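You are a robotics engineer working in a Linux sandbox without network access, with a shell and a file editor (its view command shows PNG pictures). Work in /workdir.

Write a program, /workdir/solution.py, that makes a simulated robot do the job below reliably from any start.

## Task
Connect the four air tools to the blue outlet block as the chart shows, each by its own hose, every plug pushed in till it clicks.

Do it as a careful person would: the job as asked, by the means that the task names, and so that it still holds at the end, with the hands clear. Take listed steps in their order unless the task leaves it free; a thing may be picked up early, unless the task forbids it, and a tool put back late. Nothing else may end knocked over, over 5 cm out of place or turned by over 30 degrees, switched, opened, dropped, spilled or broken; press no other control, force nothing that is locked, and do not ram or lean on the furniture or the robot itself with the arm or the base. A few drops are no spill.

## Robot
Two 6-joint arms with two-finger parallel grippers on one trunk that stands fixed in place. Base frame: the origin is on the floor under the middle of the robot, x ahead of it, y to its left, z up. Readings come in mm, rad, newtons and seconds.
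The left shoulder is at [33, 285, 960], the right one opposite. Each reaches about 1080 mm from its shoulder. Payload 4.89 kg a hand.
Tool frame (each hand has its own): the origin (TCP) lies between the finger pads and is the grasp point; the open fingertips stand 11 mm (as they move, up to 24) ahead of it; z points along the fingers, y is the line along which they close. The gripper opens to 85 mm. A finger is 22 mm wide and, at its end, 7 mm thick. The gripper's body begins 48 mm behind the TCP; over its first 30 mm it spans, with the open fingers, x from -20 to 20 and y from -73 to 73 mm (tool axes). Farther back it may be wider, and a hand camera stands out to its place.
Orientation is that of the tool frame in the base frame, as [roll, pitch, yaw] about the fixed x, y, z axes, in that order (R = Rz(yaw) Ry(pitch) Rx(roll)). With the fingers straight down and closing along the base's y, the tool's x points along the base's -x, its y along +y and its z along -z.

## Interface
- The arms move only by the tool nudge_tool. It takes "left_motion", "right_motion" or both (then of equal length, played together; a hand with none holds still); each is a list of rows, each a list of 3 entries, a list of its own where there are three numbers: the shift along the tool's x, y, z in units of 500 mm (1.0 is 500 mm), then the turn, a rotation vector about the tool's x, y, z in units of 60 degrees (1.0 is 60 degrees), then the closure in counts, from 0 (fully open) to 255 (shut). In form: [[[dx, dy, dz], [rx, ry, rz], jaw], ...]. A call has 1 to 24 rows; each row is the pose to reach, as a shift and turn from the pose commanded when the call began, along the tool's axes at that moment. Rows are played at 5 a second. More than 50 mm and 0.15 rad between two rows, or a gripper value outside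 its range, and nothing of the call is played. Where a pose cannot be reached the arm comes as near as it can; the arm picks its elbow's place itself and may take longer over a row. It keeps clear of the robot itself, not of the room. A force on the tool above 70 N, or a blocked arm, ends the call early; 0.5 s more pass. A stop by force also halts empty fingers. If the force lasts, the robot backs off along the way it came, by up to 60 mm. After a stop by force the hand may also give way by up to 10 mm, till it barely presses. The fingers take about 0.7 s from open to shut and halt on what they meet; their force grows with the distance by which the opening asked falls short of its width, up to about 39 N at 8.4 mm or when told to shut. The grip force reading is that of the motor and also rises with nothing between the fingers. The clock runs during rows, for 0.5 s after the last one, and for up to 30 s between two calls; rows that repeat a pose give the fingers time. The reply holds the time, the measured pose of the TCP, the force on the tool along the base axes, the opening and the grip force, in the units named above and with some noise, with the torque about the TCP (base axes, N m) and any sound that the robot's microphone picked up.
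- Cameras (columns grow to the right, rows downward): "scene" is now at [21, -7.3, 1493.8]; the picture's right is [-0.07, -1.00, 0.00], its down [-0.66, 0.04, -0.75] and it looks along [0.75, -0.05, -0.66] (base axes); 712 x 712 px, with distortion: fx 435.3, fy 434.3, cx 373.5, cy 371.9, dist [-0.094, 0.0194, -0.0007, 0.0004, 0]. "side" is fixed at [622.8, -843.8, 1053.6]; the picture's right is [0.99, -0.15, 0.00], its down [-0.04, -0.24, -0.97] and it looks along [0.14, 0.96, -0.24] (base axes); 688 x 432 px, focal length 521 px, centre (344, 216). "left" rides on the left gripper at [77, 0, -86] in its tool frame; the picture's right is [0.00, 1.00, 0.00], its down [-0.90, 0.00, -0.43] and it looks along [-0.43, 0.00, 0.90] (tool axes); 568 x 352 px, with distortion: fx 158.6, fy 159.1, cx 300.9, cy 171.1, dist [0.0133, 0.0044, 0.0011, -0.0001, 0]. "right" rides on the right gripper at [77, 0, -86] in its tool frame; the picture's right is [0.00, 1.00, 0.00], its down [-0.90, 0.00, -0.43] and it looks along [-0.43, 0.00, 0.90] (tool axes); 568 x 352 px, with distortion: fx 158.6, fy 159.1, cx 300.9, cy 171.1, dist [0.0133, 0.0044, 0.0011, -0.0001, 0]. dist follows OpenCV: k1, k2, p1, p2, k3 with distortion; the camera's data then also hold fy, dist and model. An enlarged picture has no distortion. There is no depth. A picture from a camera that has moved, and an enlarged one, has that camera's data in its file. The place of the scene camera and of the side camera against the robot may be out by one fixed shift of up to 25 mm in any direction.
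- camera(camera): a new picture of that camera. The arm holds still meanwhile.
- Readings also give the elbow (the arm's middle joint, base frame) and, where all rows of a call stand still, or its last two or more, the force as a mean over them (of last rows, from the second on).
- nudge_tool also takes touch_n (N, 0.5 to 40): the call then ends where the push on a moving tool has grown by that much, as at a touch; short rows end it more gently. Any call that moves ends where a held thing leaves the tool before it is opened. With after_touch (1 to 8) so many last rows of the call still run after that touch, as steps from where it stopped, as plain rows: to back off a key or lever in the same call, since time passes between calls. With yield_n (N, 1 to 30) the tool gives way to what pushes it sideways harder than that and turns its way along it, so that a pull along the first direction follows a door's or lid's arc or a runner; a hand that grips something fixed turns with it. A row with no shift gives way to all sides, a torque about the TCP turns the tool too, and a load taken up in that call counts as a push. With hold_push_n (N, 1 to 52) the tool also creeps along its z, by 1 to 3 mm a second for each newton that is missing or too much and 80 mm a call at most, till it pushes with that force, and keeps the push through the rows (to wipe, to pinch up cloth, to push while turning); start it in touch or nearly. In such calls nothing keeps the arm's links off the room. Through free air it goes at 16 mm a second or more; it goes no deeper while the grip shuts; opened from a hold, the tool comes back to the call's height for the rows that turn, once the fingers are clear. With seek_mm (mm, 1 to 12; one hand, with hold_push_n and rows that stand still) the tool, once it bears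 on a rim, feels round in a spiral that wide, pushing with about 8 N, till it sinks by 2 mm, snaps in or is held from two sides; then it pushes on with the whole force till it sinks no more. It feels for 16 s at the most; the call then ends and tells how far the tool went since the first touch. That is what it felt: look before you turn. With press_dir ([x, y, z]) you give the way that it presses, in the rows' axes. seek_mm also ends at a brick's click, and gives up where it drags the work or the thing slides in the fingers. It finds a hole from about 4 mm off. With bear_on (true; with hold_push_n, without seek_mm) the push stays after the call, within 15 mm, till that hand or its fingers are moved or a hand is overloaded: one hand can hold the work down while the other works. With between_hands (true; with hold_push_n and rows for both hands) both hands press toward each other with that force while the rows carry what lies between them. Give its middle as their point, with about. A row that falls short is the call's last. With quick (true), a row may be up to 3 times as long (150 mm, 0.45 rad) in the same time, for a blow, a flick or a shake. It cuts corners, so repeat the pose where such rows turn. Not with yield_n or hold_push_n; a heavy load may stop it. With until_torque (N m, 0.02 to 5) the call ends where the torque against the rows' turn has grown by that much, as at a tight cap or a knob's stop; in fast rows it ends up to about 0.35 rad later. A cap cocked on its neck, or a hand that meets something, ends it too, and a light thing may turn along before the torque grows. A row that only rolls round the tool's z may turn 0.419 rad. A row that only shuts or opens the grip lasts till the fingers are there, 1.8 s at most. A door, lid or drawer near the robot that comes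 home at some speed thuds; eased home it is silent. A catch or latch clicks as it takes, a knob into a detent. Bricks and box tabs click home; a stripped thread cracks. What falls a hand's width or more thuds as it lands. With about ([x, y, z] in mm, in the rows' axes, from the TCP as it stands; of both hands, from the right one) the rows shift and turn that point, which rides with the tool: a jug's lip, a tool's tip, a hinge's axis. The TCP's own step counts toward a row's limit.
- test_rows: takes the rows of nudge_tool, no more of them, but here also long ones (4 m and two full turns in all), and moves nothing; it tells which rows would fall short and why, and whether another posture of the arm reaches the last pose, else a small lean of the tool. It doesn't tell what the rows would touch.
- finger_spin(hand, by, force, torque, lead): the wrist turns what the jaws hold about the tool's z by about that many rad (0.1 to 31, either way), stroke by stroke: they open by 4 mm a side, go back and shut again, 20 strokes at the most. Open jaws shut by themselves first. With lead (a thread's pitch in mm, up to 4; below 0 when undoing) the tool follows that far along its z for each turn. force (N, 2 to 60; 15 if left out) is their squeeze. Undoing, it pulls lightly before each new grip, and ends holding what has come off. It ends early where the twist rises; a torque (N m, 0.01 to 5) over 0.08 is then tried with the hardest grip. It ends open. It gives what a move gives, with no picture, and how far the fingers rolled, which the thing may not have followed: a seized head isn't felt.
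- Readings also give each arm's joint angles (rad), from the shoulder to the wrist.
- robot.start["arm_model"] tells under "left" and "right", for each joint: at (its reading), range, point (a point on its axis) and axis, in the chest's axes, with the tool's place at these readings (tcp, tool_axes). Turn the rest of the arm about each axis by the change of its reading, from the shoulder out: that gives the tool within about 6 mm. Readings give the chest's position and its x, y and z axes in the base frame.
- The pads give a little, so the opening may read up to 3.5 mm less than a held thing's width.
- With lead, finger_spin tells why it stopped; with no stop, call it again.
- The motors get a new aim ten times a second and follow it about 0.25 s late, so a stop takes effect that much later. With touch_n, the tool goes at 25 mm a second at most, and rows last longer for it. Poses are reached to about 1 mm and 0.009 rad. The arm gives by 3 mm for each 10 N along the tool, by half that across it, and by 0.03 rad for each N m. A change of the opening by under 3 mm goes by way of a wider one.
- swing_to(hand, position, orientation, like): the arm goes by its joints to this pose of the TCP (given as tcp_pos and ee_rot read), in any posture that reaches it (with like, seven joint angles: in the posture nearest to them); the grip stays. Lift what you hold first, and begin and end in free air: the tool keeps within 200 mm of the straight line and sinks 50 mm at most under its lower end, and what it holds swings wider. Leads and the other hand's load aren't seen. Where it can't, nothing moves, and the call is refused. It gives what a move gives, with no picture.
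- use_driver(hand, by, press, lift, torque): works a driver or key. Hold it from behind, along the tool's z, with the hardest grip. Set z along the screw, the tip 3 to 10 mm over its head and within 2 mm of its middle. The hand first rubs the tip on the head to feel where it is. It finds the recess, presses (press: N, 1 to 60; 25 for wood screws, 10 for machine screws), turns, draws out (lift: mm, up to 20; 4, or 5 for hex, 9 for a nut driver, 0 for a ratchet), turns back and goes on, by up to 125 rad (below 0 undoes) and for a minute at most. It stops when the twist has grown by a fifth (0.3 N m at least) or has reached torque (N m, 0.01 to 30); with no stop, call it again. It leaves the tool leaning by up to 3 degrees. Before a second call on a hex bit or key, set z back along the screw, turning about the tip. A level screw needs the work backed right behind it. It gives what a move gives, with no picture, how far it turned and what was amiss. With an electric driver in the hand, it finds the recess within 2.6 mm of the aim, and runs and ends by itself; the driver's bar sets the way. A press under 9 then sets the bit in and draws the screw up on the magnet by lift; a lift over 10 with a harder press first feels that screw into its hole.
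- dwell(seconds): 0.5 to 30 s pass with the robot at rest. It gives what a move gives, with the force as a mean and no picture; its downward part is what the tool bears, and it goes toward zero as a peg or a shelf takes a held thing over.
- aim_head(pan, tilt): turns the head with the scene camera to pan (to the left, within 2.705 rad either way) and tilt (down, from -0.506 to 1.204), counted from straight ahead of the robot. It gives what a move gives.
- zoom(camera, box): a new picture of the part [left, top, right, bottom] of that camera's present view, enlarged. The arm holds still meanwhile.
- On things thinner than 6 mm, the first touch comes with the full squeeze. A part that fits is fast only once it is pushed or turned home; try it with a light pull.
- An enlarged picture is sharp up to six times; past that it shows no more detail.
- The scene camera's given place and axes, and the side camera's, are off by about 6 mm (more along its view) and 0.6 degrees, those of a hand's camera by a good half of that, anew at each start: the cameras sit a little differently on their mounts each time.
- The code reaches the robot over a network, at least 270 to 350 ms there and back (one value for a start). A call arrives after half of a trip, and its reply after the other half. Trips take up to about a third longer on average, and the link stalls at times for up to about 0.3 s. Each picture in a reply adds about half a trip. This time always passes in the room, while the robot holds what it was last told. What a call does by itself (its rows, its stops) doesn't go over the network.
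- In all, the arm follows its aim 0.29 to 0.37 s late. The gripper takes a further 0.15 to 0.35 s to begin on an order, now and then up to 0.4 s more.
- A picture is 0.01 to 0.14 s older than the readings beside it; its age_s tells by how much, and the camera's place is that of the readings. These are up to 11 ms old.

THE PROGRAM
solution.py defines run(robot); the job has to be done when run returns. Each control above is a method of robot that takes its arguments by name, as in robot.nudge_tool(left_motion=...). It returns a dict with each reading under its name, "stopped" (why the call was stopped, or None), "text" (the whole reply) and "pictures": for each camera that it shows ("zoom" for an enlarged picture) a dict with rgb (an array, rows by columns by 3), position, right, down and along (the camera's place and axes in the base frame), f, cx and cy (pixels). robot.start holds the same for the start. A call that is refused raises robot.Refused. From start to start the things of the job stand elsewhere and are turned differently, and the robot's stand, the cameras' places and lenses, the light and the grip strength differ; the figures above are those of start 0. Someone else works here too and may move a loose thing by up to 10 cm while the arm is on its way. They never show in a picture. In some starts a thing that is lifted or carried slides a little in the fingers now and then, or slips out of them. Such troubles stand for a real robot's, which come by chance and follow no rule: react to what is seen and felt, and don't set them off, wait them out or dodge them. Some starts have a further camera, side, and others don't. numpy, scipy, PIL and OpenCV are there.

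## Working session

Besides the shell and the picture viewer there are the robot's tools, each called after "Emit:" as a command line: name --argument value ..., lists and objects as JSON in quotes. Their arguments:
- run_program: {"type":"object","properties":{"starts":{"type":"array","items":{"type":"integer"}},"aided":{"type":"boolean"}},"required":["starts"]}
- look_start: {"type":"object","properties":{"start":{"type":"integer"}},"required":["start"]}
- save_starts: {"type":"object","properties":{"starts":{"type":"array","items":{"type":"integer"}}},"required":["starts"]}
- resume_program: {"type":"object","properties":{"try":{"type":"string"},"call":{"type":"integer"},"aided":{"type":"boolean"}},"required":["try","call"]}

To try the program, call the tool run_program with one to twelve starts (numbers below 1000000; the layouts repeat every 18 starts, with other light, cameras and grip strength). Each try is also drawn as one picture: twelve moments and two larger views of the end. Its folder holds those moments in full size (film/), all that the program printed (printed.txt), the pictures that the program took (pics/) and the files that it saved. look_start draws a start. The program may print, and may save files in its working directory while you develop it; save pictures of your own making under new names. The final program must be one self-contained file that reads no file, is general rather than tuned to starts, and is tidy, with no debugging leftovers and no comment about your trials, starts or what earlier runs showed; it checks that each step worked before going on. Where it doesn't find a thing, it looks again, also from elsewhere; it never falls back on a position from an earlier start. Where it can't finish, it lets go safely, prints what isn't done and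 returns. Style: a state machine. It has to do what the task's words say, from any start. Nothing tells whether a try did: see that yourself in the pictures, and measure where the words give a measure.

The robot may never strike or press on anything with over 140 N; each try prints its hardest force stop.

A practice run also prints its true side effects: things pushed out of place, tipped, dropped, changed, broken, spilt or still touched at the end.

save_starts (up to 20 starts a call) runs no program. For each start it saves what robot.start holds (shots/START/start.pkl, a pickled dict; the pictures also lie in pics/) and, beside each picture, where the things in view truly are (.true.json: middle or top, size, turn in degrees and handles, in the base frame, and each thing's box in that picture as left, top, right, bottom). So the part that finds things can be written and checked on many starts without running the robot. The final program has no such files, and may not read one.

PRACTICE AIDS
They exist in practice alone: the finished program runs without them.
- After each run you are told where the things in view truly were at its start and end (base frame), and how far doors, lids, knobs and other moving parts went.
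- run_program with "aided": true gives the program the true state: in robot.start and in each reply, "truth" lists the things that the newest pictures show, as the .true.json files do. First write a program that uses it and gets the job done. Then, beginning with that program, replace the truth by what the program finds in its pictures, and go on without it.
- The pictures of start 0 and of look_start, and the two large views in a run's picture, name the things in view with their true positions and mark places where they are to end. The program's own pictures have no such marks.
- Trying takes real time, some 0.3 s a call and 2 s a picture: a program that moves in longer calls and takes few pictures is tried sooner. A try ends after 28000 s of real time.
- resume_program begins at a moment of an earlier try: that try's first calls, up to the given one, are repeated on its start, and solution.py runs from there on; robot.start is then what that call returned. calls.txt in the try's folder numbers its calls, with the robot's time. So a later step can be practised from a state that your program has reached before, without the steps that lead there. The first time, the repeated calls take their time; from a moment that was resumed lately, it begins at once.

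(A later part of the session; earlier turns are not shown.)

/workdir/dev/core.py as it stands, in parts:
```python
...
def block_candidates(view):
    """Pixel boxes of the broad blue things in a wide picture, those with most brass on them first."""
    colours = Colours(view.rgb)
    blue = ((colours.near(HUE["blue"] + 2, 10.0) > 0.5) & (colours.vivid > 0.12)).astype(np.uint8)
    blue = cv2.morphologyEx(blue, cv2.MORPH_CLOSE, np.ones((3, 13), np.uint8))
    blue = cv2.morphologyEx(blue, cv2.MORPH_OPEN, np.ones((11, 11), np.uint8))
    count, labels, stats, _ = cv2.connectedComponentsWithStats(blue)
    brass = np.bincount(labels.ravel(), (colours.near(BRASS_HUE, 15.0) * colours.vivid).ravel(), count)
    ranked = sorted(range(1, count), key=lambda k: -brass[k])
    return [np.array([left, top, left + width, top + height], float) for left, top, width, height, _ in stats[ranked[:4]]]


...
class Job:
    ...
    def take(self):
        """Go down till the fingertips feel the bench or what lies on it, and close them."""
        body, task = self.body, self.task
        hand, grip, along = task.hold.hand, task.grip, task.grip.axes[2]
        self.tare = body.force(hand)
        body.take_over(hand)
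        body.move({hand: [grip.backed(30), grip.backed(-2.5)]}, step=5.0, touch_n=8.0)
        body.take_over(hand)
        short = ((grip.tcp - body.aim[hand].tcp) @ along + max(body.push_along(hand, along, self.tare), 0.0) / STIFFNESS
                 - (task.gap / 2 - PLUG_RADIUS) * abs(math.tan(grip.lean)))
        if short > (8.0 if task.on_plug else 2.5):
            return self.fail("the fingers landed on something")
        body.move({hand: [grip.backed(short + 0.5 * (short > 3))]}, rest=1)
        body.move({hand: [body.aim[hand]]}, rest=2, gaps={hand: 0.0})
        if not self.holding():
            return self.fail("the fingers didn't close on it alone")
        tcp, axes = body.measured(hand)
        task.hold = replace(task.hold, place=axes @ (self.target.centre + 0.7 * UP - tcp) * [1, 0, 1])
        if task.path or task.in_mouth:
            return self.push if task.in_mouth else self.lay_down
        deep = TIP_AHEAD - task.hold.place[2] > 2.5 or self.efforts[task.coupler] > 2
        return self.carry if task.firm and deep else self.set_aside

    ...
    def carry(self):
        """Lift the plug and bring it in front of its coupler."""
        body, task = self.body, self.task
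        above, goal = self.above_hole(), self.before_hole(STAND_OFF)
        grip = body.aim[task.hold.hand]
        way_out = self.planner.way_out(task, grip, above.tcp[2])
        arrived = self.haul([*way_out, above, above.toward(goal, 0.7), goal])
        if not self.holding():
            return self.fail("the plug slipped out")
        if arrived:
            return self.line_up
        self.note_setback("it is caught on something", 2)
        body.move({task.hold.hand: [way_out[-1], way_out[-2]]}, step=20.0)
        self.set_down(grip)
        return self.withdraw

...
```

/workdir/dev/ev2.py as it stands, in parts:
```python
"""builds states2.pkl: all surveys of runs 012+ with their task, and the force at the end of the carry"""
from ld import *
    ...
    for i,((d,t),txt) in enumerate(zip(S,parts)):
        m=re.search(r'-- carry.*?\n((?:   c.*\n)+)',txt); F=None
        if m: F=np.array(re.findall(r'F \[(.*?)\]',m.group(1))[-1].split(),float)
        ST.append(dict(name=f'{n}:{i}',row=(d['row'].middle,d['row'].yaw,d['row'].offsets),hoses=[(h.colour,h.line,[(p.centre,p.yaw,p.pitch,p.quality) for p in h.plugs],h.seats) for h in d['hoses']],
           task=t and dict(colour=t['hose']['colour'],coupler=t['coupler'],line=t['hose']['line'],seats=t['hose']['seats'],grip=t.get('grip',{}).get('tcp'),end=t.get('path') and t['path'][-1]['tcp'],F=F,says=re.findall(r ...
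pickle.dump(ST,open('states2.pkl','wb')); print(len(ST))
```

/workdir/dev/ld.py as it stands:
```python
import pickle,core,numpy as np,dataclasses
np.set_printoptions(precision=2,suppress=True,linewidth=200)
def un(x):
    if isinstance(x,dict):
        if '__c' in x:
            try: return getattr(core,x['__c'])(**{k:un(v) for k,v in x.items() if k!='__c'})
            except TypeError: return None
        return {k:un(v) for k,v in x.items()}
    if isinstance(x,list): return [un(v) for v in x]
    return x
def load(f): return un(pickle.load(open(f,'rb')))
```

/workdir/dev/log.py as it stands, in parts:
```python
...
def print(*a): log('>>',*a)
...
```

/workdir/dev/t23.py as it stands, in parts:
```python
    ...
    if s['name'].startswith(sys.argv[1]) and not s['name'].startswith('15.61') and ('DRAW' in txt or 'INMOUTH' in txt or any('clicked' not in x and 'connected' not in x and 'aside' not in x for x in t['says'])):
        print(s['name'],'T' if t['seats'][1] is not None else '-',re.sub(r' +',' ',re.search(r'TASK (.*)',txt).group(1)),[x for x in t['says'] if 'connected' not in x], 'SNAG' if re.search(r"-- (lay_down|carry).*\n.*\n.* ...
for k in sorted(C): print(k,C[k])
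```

```bash
cd /workdir/dev; OMP_NUM_THREADS=1 python ev2.py; cat > tl.py <<'E'
"""compact task list of a run: tl.py 16.72[:from[:to]]"""
import pickle,re,sys
S=pickle.load(open('states2.pkl','rb'))
for a in sys.argv[1:]:
    run,*r=a.split(':'); lo=int(r[0]) if r else 0; hi=int(r[1]) if len(r)>1 else 99
    for s in S:
        n,i=s['name'].split(':'); t=s['task']
        if n!=run or not lo<=int(i)<=hi or not t: continue
        txt=t['txt']; m=re.sub(r'tilt 0 |lean 0 |place \[.*?\] ','',re.search(r'TASK (.*)',txt).group(1)); m=re.sub(r' +',' ',re.sub(r'\.\d?','',m))
        says=[re.sub(r'The \w+ hose:? ?|has |into coupler \d\.','',x) for x in t['says'] if 'connected' not in x and 'NOT' not in x and 'aside' not in x]
        ex=''
        for st in ('lay_down','carry','withdraw'):
            for blk in re.findall(r'-- %s.*\n((?:   c.*\n|>>.*\n)+)'%st,txt):
                for l in blk.split('\n'):
                    f=re.search(r'F \[(.*?)\]',l)
                    if f:
                        F=sum(float(v)**2 for v in f.group(1).split())**.5
                        if F>4.5 or 'pop' in l or 'thud' in l or ('stopped' in l and 'row' in l and st!='withdraw' and F>2.5): ex+=' %s:F%.0f%s'%(st[0],F,''.join(w for w in('pop','thud','stopped') if w in l))
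        print(s['name'],'T' if t['seats'][1] is not None else '-',m,'|',*says,ex)
E
python tl.py 16.76 16.82 16.72:5
```

```text
1030
16.76:0 - green 2 left firm [-176 205 24 ]  | clicked  
16.76:1 - yellow 5 right firm [-129 -270 24 ]  | clicked  
16.76:2 - red 3 right lean 15 firm [ -53 -166 26]  | clicked  
16.76:3 T green 6 right firm [ -50 -277 24 ]  | DROP 6 
16.76:5 T green 6 left hose [-147 75 47] DRAW to [-27 150 24 ] |  w:F5
16.76:7 - blue 4 left firm [-103 274 24 ]  | clicked  
16.76:9 T yellow 1 left firm [-133 267 24 ]  | clicked  
16.76:11 - green 2 left hose [-224 147 24 ] DRAW to [-28 356 24 ] | 
16.76:13 T blue 7 right firm [-192 -255 24 ]  | clicked  
16.76:14 - green 6 left light [ 34 343 24 ]  | 
16.76:15 - green 6 right firm [-211 282 28]  | the plug isn't where it was. 
16.76:17 - green 2 right light [-212 278 28] DRAW to [-183 68 24 ] |  l:F5
16.76:19 - green 2 right firm [-206 74 24 ]  | the plug shifted in the fingers. 
16.76:21 - green 2 right lean -15 light [-91 78 26] DRAW to [ -76 -131 24 ] | 
16.76:23 - green 6 right light [-197 -57 24 ] DRAW to [-77 152 24 ] |  l:F3stopped
16.76:25 - green 2 right light [-207 143 31] DRAW to [-147 -66 24 ] |  l:F4stopped
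16.76:27 T red 0 left firm [-27 296 24 ]  | clicked  
16.76:29 - green 2 right light [-194 -58 24 ] DRAW to [-105 -268 24 ] | 
16.76:31 - green 2 right light [-206 -244 30] DRAW to [ -26 -379 24 ] |  w:F0thud
16.82:0 - red 3 right firm [-125 -282 24 ]  | clicked  
16.82:1 - yellow 5 right firm [ -28 -262 24 ]  | clicked  
16.82:2 - green 2 left firm [-57 321 24 ]  | clicked  
16.82:3 - blue 7 right lean 22 light [ -29 -163 27]  | 
16.82:4 - blue 7 right firm [ -62 -166 24 ]  | clicked  
16.82:5 T yellow 1 left firm [-144 260 24 ]  | DROP 1 
16.82:7 T yellow 1 right hose [-162 -69 43] DRAW to [ -27 -159 24 ] | 
16.82:9 - yellow 5 right hose [-226 -140 38] DRAW to [ -32 -350 24 ] | it isn't where it was. 
16.82:11 - yellow 5 right hose [-227 -137 30] DRAW to [ -33 -348 24 ] | 
16.82:13 - yellow 5 right tilt 12 light [-173 -267 25] DRAW to [-68 -57 24 ] | 
16.82:15 - yellow 5 right hose [-224 -120 31] DRAW to [ -29 -315 24 ] | 
16.82:17 - yellow 1 right hose [-227 -278 24 ] DRAW to [-77 -69 24 ] | 
16.82:19 - yellow 5 right hose [-214 -93 36] DRAW to [-139 116 24] | 
16.82:21 - yellow 5 left lean -15 light [-121 87 26] DRAW to [-31 237 24 ] | 
16.82:23 - yellow 1 left hose [-114 150 40] DRAW to [-23 360 24 ] | 
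16.82:25 - yellow 5 left hose [-75 201 31] DRAW to [-29 306 24 ] | 
16.82:27 - yellow 1 left hose [-15 419 24 ] DRAW to [-16 299 24 ] |  l:F3stopped
16.82:28 T green 6 right lean 22 light [-177 -165 27]  | 
16.82:30 T green 6 right light [-138 -239 24 ]  | 
16.82:32 T green 6 right firm [-142 -241 24 ]  | the plug shifted in the fingers. 
16.82:34 T green 6 right firm [ -73 -193 24 ]  | clicked  
16.82:36 - yellow 5 left hose [-122 134 32] DRAW to [-47 133 24 ] | 
16.72:5 T red 3 left hose [-92 124 24 ] DRAW to [-47 304 24 ] | 
16.72:6 T yellow 1 left light [-76 98 24 ]  | 
16.72:7 - red 0 left firm [-21 226 62 ] INMOUTH  | clicked  
16.72:8 T yellow 1 left firm [-80 105 24 ]  | DROP 1 
16.72:10 T yellow 1 right hose [-224 -53 24 ] DRAW to [ -88 -263 24 ] | 
16.72:12 T yellow 1 right hose [-170 -194 39] DRAW to [-140 15 24 ] | 
16.72:14 T yellow 1 right hose [-149 -48 55] DRAW to [ -44 -168 24 ] | 
16.72:16 - yellow 1 right light [-125 -157 24 ] DRAW to [ -19 -366 24 ] |  l:F5
16.72:18 T green 6 right firm [ -5 -328 31]  | the plug didn't snap in. 
16.72:20 T green 6 right firm [ -23 -163 24 ]  | clicked  
16.72:22 - yellow 1 right light [ -82 -338 24 ] DRAW to [ -22 -292 24 ] | 
16.72:24 - yellow 5 right hose [-176 -303 63] DRAW to [-42 -92 24 ] | 
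16.72:26 - yellow 1 right lean -15 light [-108 -184 26] DRAW to [ -93 -379 24 ] | 
16.72:28 T red 3 left hose [-55 156 24 ] DRAW to [-130 261 24 ] | 
16.72:30 T red 3 right tilt 6 lean 15 firm [-62 33 27]  | clicked  
16.72:32 - yellow 1 right hose [-225 -347 24 ] DRAW to [ -61 -136 24 ] | 
16.72:34 - yellow 5 right hose [-171 -416 82] DRAW to [-171 -326 24 ] | it isn't where it was. 
```

```bash
cd /workdir/dev; cat > tx.py <<'E'
import pickle,sys,re
S=pickle.load(open('states2.pkl','rb'))
for a in sys.argv[1:]:
    for s in S:
        if s['name']==a: print('=====',a); print('\n'.join(re.sub(r' +',' ',l)[:175] for l in s['task']['txt'].split('\n') if l and not l.startswith('--')))
E
python tx.py 16.76:5 16.82:7 16.72:14; OMP_NUM_THREADS=1 python top.py 16.76:4:6 16.82:6:8 16.72:10:15 16.74:8:10 16.73:11:13
```

```text
===== 16.76:5
 c117 t219
 yellow 62 [5, None] [-13. -74.9 44.6] y-1 q0.73 [-125.1 329.1 7. ] y83 q0.70
 blue 62 [None, None] [-101.5 281.2 7. ] y77 q0.70 [-183.8 -190.8 7. ] y-96 q0.63
 red 61 [3, None] [-13.4 25.1 43.9] y1 q0.78 [ 25. 347.5 7. ] y52 q0.78
 green 60 NOTWHOLE [2, None] [-13.1 75.3 44.5] y1 q0.76 [-478. 82.6 6.5] y176 q0.00
 TASK green 6 left tilt 0 lean 0 hose place [ 0. 0. 21.] [-147.4 75.5 47.8] DRAW to [-27.3 150.3 24. ]
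 c127 t242 l 13 {'touch_n': 8.0} [635.6 34.5 785.7] e [ 0.6 -0.3 0.4] F [ 0.4 0. -1.4] gap 14.1 
 c128 t243 l 2 [635.8 35.4 785.6] e [ 0.8 0.6 -0.1] F [ 0.4 -0.4 0.3] gap 14.1 
 c129 t245 l 3 [634.8 35.5 785.8] e [-0.2 0.7 0.1] F [-0. -0. 0.1] gap 3.5 
 place [ 0.2 0. 18.3] grip 34.9
 c130 t247 l 1 [634.8 35.3 787.8] e [-0.2 0.5 -0.9] F [-1.3 -0.1 0. ] gap 3.5 
 c131 t254 l 11 {'touch_n': 6.0} [754.8 109.8 791.6] e [-0.2 0. -1.2] F [-1.7 -1.5 -0.1] gap 3.5 
 c132 t256 l 6 {'touch_n': 6.0} [754.9 109.4 764.3] e [-0.1 -0.4 0.3] F [-1.2 -1. 2.3] gap 3.5 
 c133 t260 l 10 [753.8 109.1 862.4] e [-1.2 -0.7 -2.6] F [-1.9 -2.5 -4.5] gap 30.1 
===== 16.82:7
 c156 t298
 yellow 60 NOTWHOLE [5, None] [-12.2 -74.5 43.3] y-0 q0.75 [-477.3 -70.8 3.3] y-178 q0.00
 blue 62 [7, None] [ -12.1 -224.3 43.3] y-0 q0.75 [-158.9 173. 7. ] y81 q0.68
 red 62 [3, None] [-12. 25.3 43.6] y-0 q0.79 [-15.2 249.5 7. ] y51 q0.69
 green 62 [2, None] [-12.1 75.6 43.4] y-0 q0.77 [-153.5 -216.1 7. ] y-78 q0.69
 TASK yellow 1 right tilt 0 lean 0 hose place [ 0. 0. 21.] [-162. -69.4 43.4] DRAW to [ -27.3 -159.8 24. ]
 c166 t320 r 12 {'touch_n': 8.0} [ 671.7 -110.2 780.5] e [ 0.8 0. -0.6] F [-0.3 0.2 0.5] gap 14.1 
 c167 t322 r 2 [ 670.8 -109.2 780.4] e [-0.1 1. -0.2] F [0. 0.1 0.2] gap 14.5 
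 c168 t324 r 3 [ 671. -109.2 780.5] e [ 0.1 1. -0.1] F [ 0.3 -0.1 -0.2] gap 3.5 
 place [ 0.3 0. 17.1] grip 32.1
 c169 t325 r 1 [ 670.8 -109.4 783.3] e [-0.1 0.8 -0.3] F [-1.1 -0.2 -0.1] gap 3.5 
 c170 t333 r 12 {'touch_n': 6.0} [ 806.1 -198.7 787.9] e [ 0.2 1.5 -0.7] F [-1. 0.9 0. ] gap 3.5 
 c171 t335 r 5 {'touch_n': 6.0} [ 805. -199.7 764.5] e [-0.9 0.5 0.2] F [-2. 1.5 1.2] gap 3.5 
 c172 t339 r 10 [ 802.8 -198.4 864. ] e [-3.1 1.8 -1.3] F [-1.7 2.6 -2. ] gap 29.9 
===== 16.72:14
 c262 t538
 yellow 60 NOTWHOLE [5, None] [-12.3 -74.2 44.7] y-1 q0.74 [-443.1 15.7 7.4] y167 q0.00
 blue 61 [4, 7] [-12.2 -24.9 44.4] y-0 q0.61 [ -12.5 -225.4 43.5] y1 q0.74
 red 61 [0, None] [-12.8 224.7 44.6] y-0 q0.72 [ 0.4 17.9 9.5] y-71 q0.54
 green 61 [2, None] [-12.7 74.1 44.6] y2 q0.76 [ -7.3 -308.6 14.6] y-54 q0.74
 TASK yellow 1 right tilt 0 lean 0 hose place [ 0. 0. 21.] [-149.5 -48.8 55.5] DRAW to [ -44.1 -168.5 24. ]
 c271 t559 r 12 {'touch_n': 8.0} [732.4 -86.9 795.6] e [-0.7 1.3 1.9] F [ 0.2 0.2 -0.4] gap 14.4 
 c272 t560 r 2 [732.3 -89. 795.7] e [-0.8 -0.8 0. ] F [-0.5 -1.6 0.4] gap 14.4 
 c273 t562 r 3 [732.3 -88.9 795.7] e [-0.8 -0.7 0. ] F [-0.1 0.1 0.1] gap 3.9 
 place [ 0.2 -0. 19.8] grip 43.8
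 c274 t564 r 1 [733.5 -88.8 797.7] e [ 0.4 -0.6 -1. ] F [-0.2 -0.3 -0.8] gap 3.9 
 c275 t572 r 11 {'touch_n': 6.0} [ 836.2 -209.3 805.9] e [-1.9 -1.1 -0.1] F [-1.1 1.1 -0.2] gap 3.9 
 c276 t575 r 9 {'touch_n': 6.0} [ 837.6 -209.3 765.5] e [-0.5 -1.1 0.9] F [0.4 1.1 2.3] gap 3.9 
 c277 t579 r 10 [ 837.7 -208.2 864.6] e [-0.4 -0. -1. ] F [-2.2 1.5 -2. ] gap 30.2 
```

View /workdir/dev/a.png

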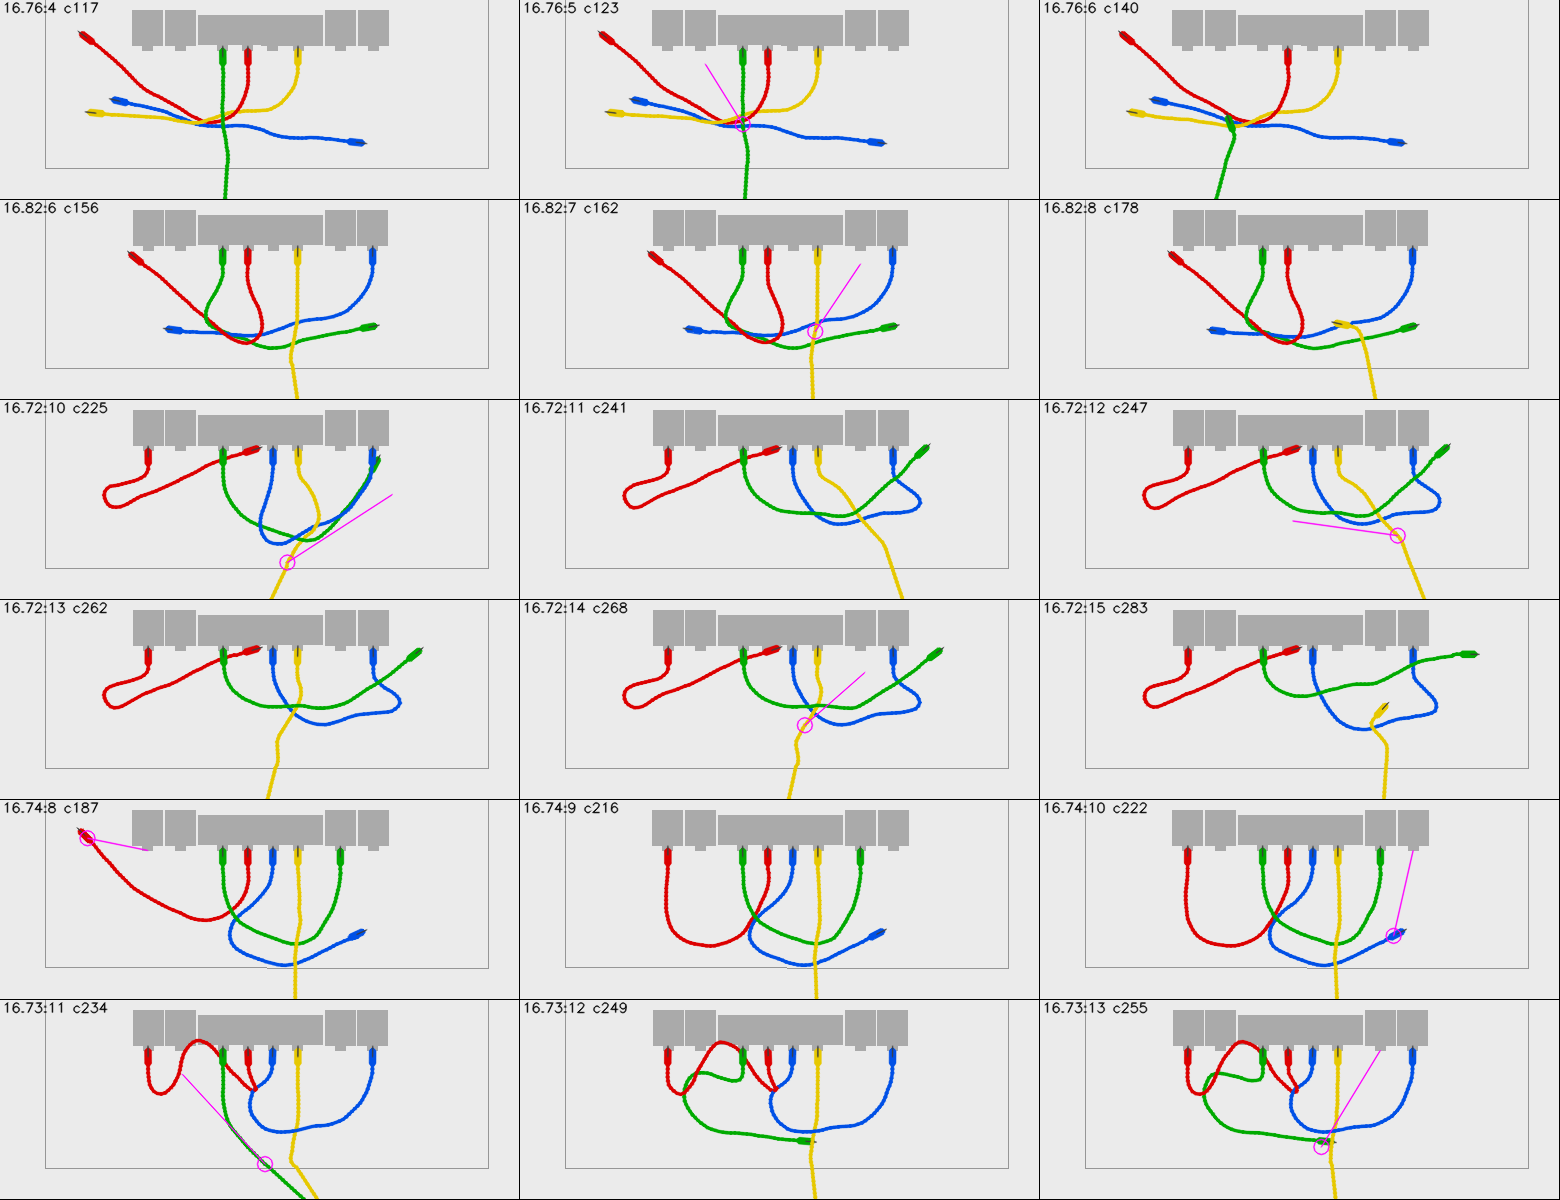

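```bash
cd /workdir/dev; python tl.py 16.78:3 16.80:3 16.85:4 16.86:3 | cut -c1-110 | grep -v "firm.*clicked"; OMP_NUM_THREADS=1 python top.py 16.78:5:16 16.80:5:13
```

```text
16.78:4 T blue 4 right lean 15 firm [-175 146 26]  | DROP 4 
16.78:6 T blue 4 right hose [-229 -215 24 ] DRAW to [ -20 -366 24 ] |  l:F7
16.78:8 T blue 4 right hose [-228 -330 24 ] DRAW to [ -33 -136 24 ] | 
16.78:14 T yellow 1 left hose [-43 174 24 ] DRAW to [-118 159 24 ] | 
16.78:16 T yellow 1 left lean 15 light [-58 196 26]  | 
16.78:20 T blue 4 right hose [ -52 -131 26] DRAW to [-127 -146 24 ] | 
16.78:21 T blue 4 right hose [ -63 -130 24 ] DRAW to [-123 -145 24 ] | 
16.78:23 T blue 4 right hose [ -84 -111 30] DRAW to [-175 -126 24 ] | 
16.80:3 T yellow 1 left lean -15 firm [-19 279 26]  | DROP 1 
16.80:5 T yellow 1 right hose [-176 -71 38 ] DRAW to [ -27 -177 24 ] | 
16.80:7 - yellow 1 right hose [-227 -125 24 ] DRAW to [-107 -126 24 ] | 
16.80:8 - yellow 5 right hose [ -22 -229 48] DRAW to [ -37 -273 24 ] | 
16.80:14 T blue 7 right lean -22 light [ -20 -124 27]  | 
16.80:16 T yellow 5 left hose [-183 14 24 ] DRAW to [-152 194 24 ] | 
16.80:17 T yellow 5 left hose [-208 92 24 ] DRAW to [-102 302 24 ] | 
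16.80:18 T yellow 5 left firm [-96 136 24 ]  | DROP 5 
16.80:20 T yellow 5 left hose [-227 198 24 ] DRAW to [-32 287 24 ] | 
16.85:5 T green 6 right firm [-129 -302 24 ]  | DROP 6 
16.85:7 T green 6 left hose [-223 64 27] DRAW to [-28 229 24 ] |  l:F3stopped
16.85:9 T green 6 left hose [-217 164 24 ] DRAW to [-23 239 24 ] | it isn't where it was. 
16.85:11 T green 6 right firm [-238 180 24 ]  | the plug isn't where it was. 
16.85:13 T green 6 left hose [-205 155 24 ] DRAW to [-100 230 24 ] | it isn't where it was. 
16.85:15 T green 6 left hose [-226 171 31] DRAW to [-32 277 24 ] | 
16.85:19 T green 6 left hose [-153 156 68] DRAW to [-77 -37 24 ] | 
16.85:21 T green 6 left hose [-208 26 40 ] DRAW to [-28 162 24 ] | 
16.85:23 T green 6 left hose [-227 128 24 ] DRAW to [-48 158 24 ] | 
16.85:25 T yellow 1 left lean -15 light [ 0 286 26]  | 
16.85:29 T green 6 left hose [-94 88 82] DRAW to [-94 58 24 ] | 
16.85:31 T green 6 left hose [-143 170 149] DRAW to [-98 185 24 ] | it isn't where it was. 
16.85:33 T green 6 left hose [-110 78 62] DRAW to [-95 33 24 ] |  l:F4stopped
16.85:35 T green 6 left hose [-228 121 24 ] DRAW to [-63 107 24 ] |  l:F4stopped
16.85:37 T green 6 left hose [-224 113 24 ] DRAW to [-74 114 24 ] | it isn't where it was. 
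16.86:4 T yellow 5 left tilt 6 firm [ -88 -210 25]  | DROP 5 
16.86:6 T yellow 5 left hose [-144 74 34] DRAW to [-54 269 24 ] | 
16.86:8 T blue 7 left light [-173 -27 24 ]  | 
16.86:10 - yellow 5 left hose [-226 117 27] DRAW to [-90 88 24 ] | 
16.86:12 T blue 7 left light [-160 -29 24 ]  |  w:F1thud
16.86:14 T blue 7 left lean -15 light [-162 -57 26]  | 
16.86:18 - yellow 1 left hose [ -1 303 25] DRAW to [-61 378 24 ] | the fingers landed on something. 
16.86:19 - yellow 1 left hose [ -0 306 27] DRAW to [-60 366 24 ] | 
16.86:20 - yellow 5 left lean -15 light [-124 83 26]  | 
16.86:23 T red 0 left firm [-24 319 24 ]  | DROP 0 
16.86:26 T red 0 left hose [-228 -2 24] DRAW to [-63 193 24 ] |  l:F3stopped
16.86:30 T red 0 left hose [-202 98 49] DRAW to [-112 83 24 ] |  l:F3stopped
```

View /workdir/dev/a.png

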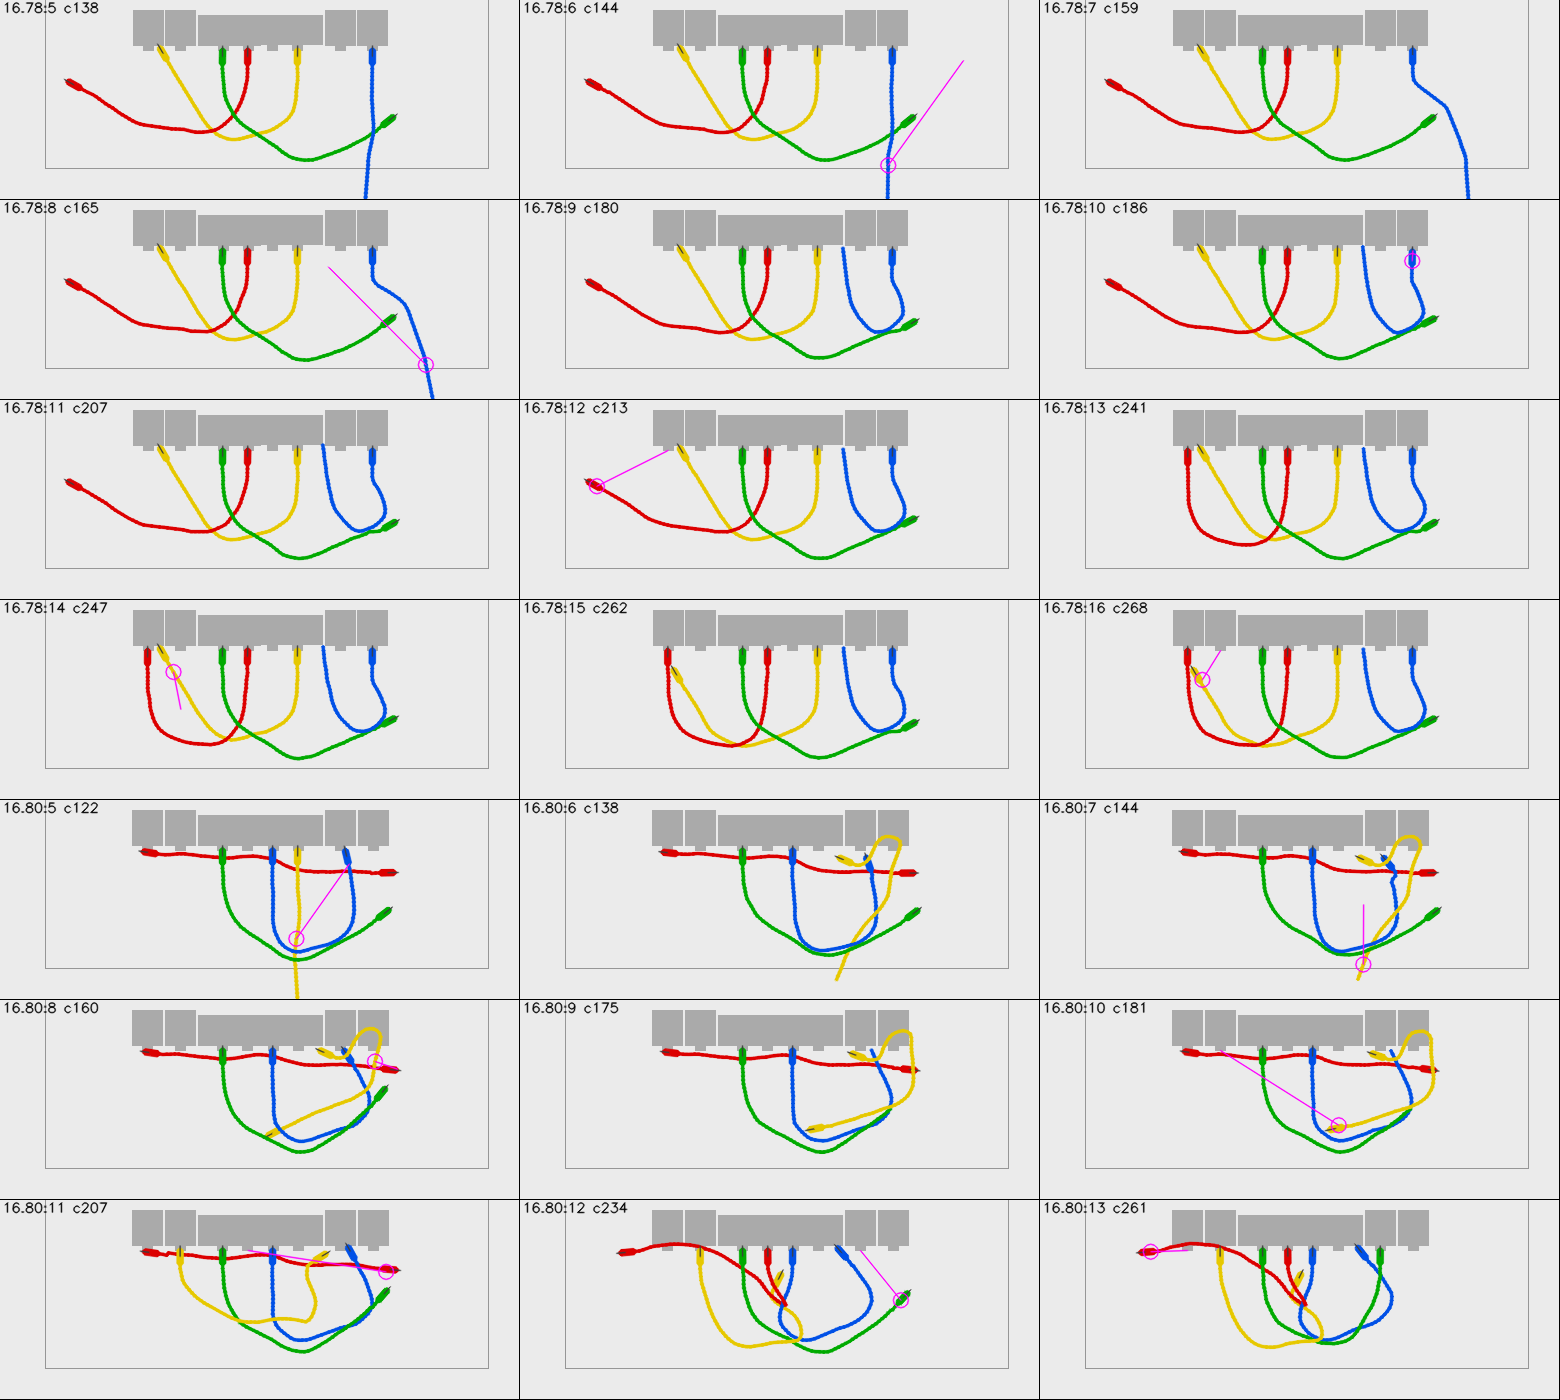

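```bash
cd /workdir; ls; ls src dev old; wc -l src/*.py; cp -r src old/src_016; cat dev/build.sh
```

```text
dev
old
pics
runs
shots
solution.py
src
start0
dev:
a.png
b.png
ba.py
build.sh
conn.pkl
core.py
draw.py
drop.py
e1.py
e2.py
e3.py
e4.py
e5.py
ed.py
ev2.py
events.py
kin.py
ld.py
lib.py
lineups.pkl
log.py
m.py
m0.png
m1.png
m2.png
mont.py
pushes.py
st.py
states.pkl
states2.pkl
sv.py
sv2.py
t1.py
t10.py
t11.py
t12.py
t2.py
t20.py
t21.py
t22.py
t23.py
t3.py
t4.py
t5.py
t6.py
t7.py
t8.py
t9.py
tchart.py
tl.py
tools.py
top.py
tx.py
wire.py
x1.py
x2.py
x3.py
x4.py

old:
src_009
src_012
src_013
src_014
src_015

src:
10_head.py
20_view.py
30_row.py
40_chart.py
50_hoses.py
55_plan.py
60_body.py
70_job.py
   88 src/10_head.py
  135 src/20_view.py
  125 src/30_row.py
  120 src/40_chart.py
  209 src/50_hoses.py
  419 src/55_plan.py
  136 src/60_body.py
  376 src/70_job.py
 1608 total
#!/bin/bash
cd /workdir; cat src/[0-9]*.py > dev/core.py
if [ "$1" = final ]; then cp dev/core.py solution.py; elif [ -n "$1" ]; then cat dev/core.py "$@" > solution.py; fi
```

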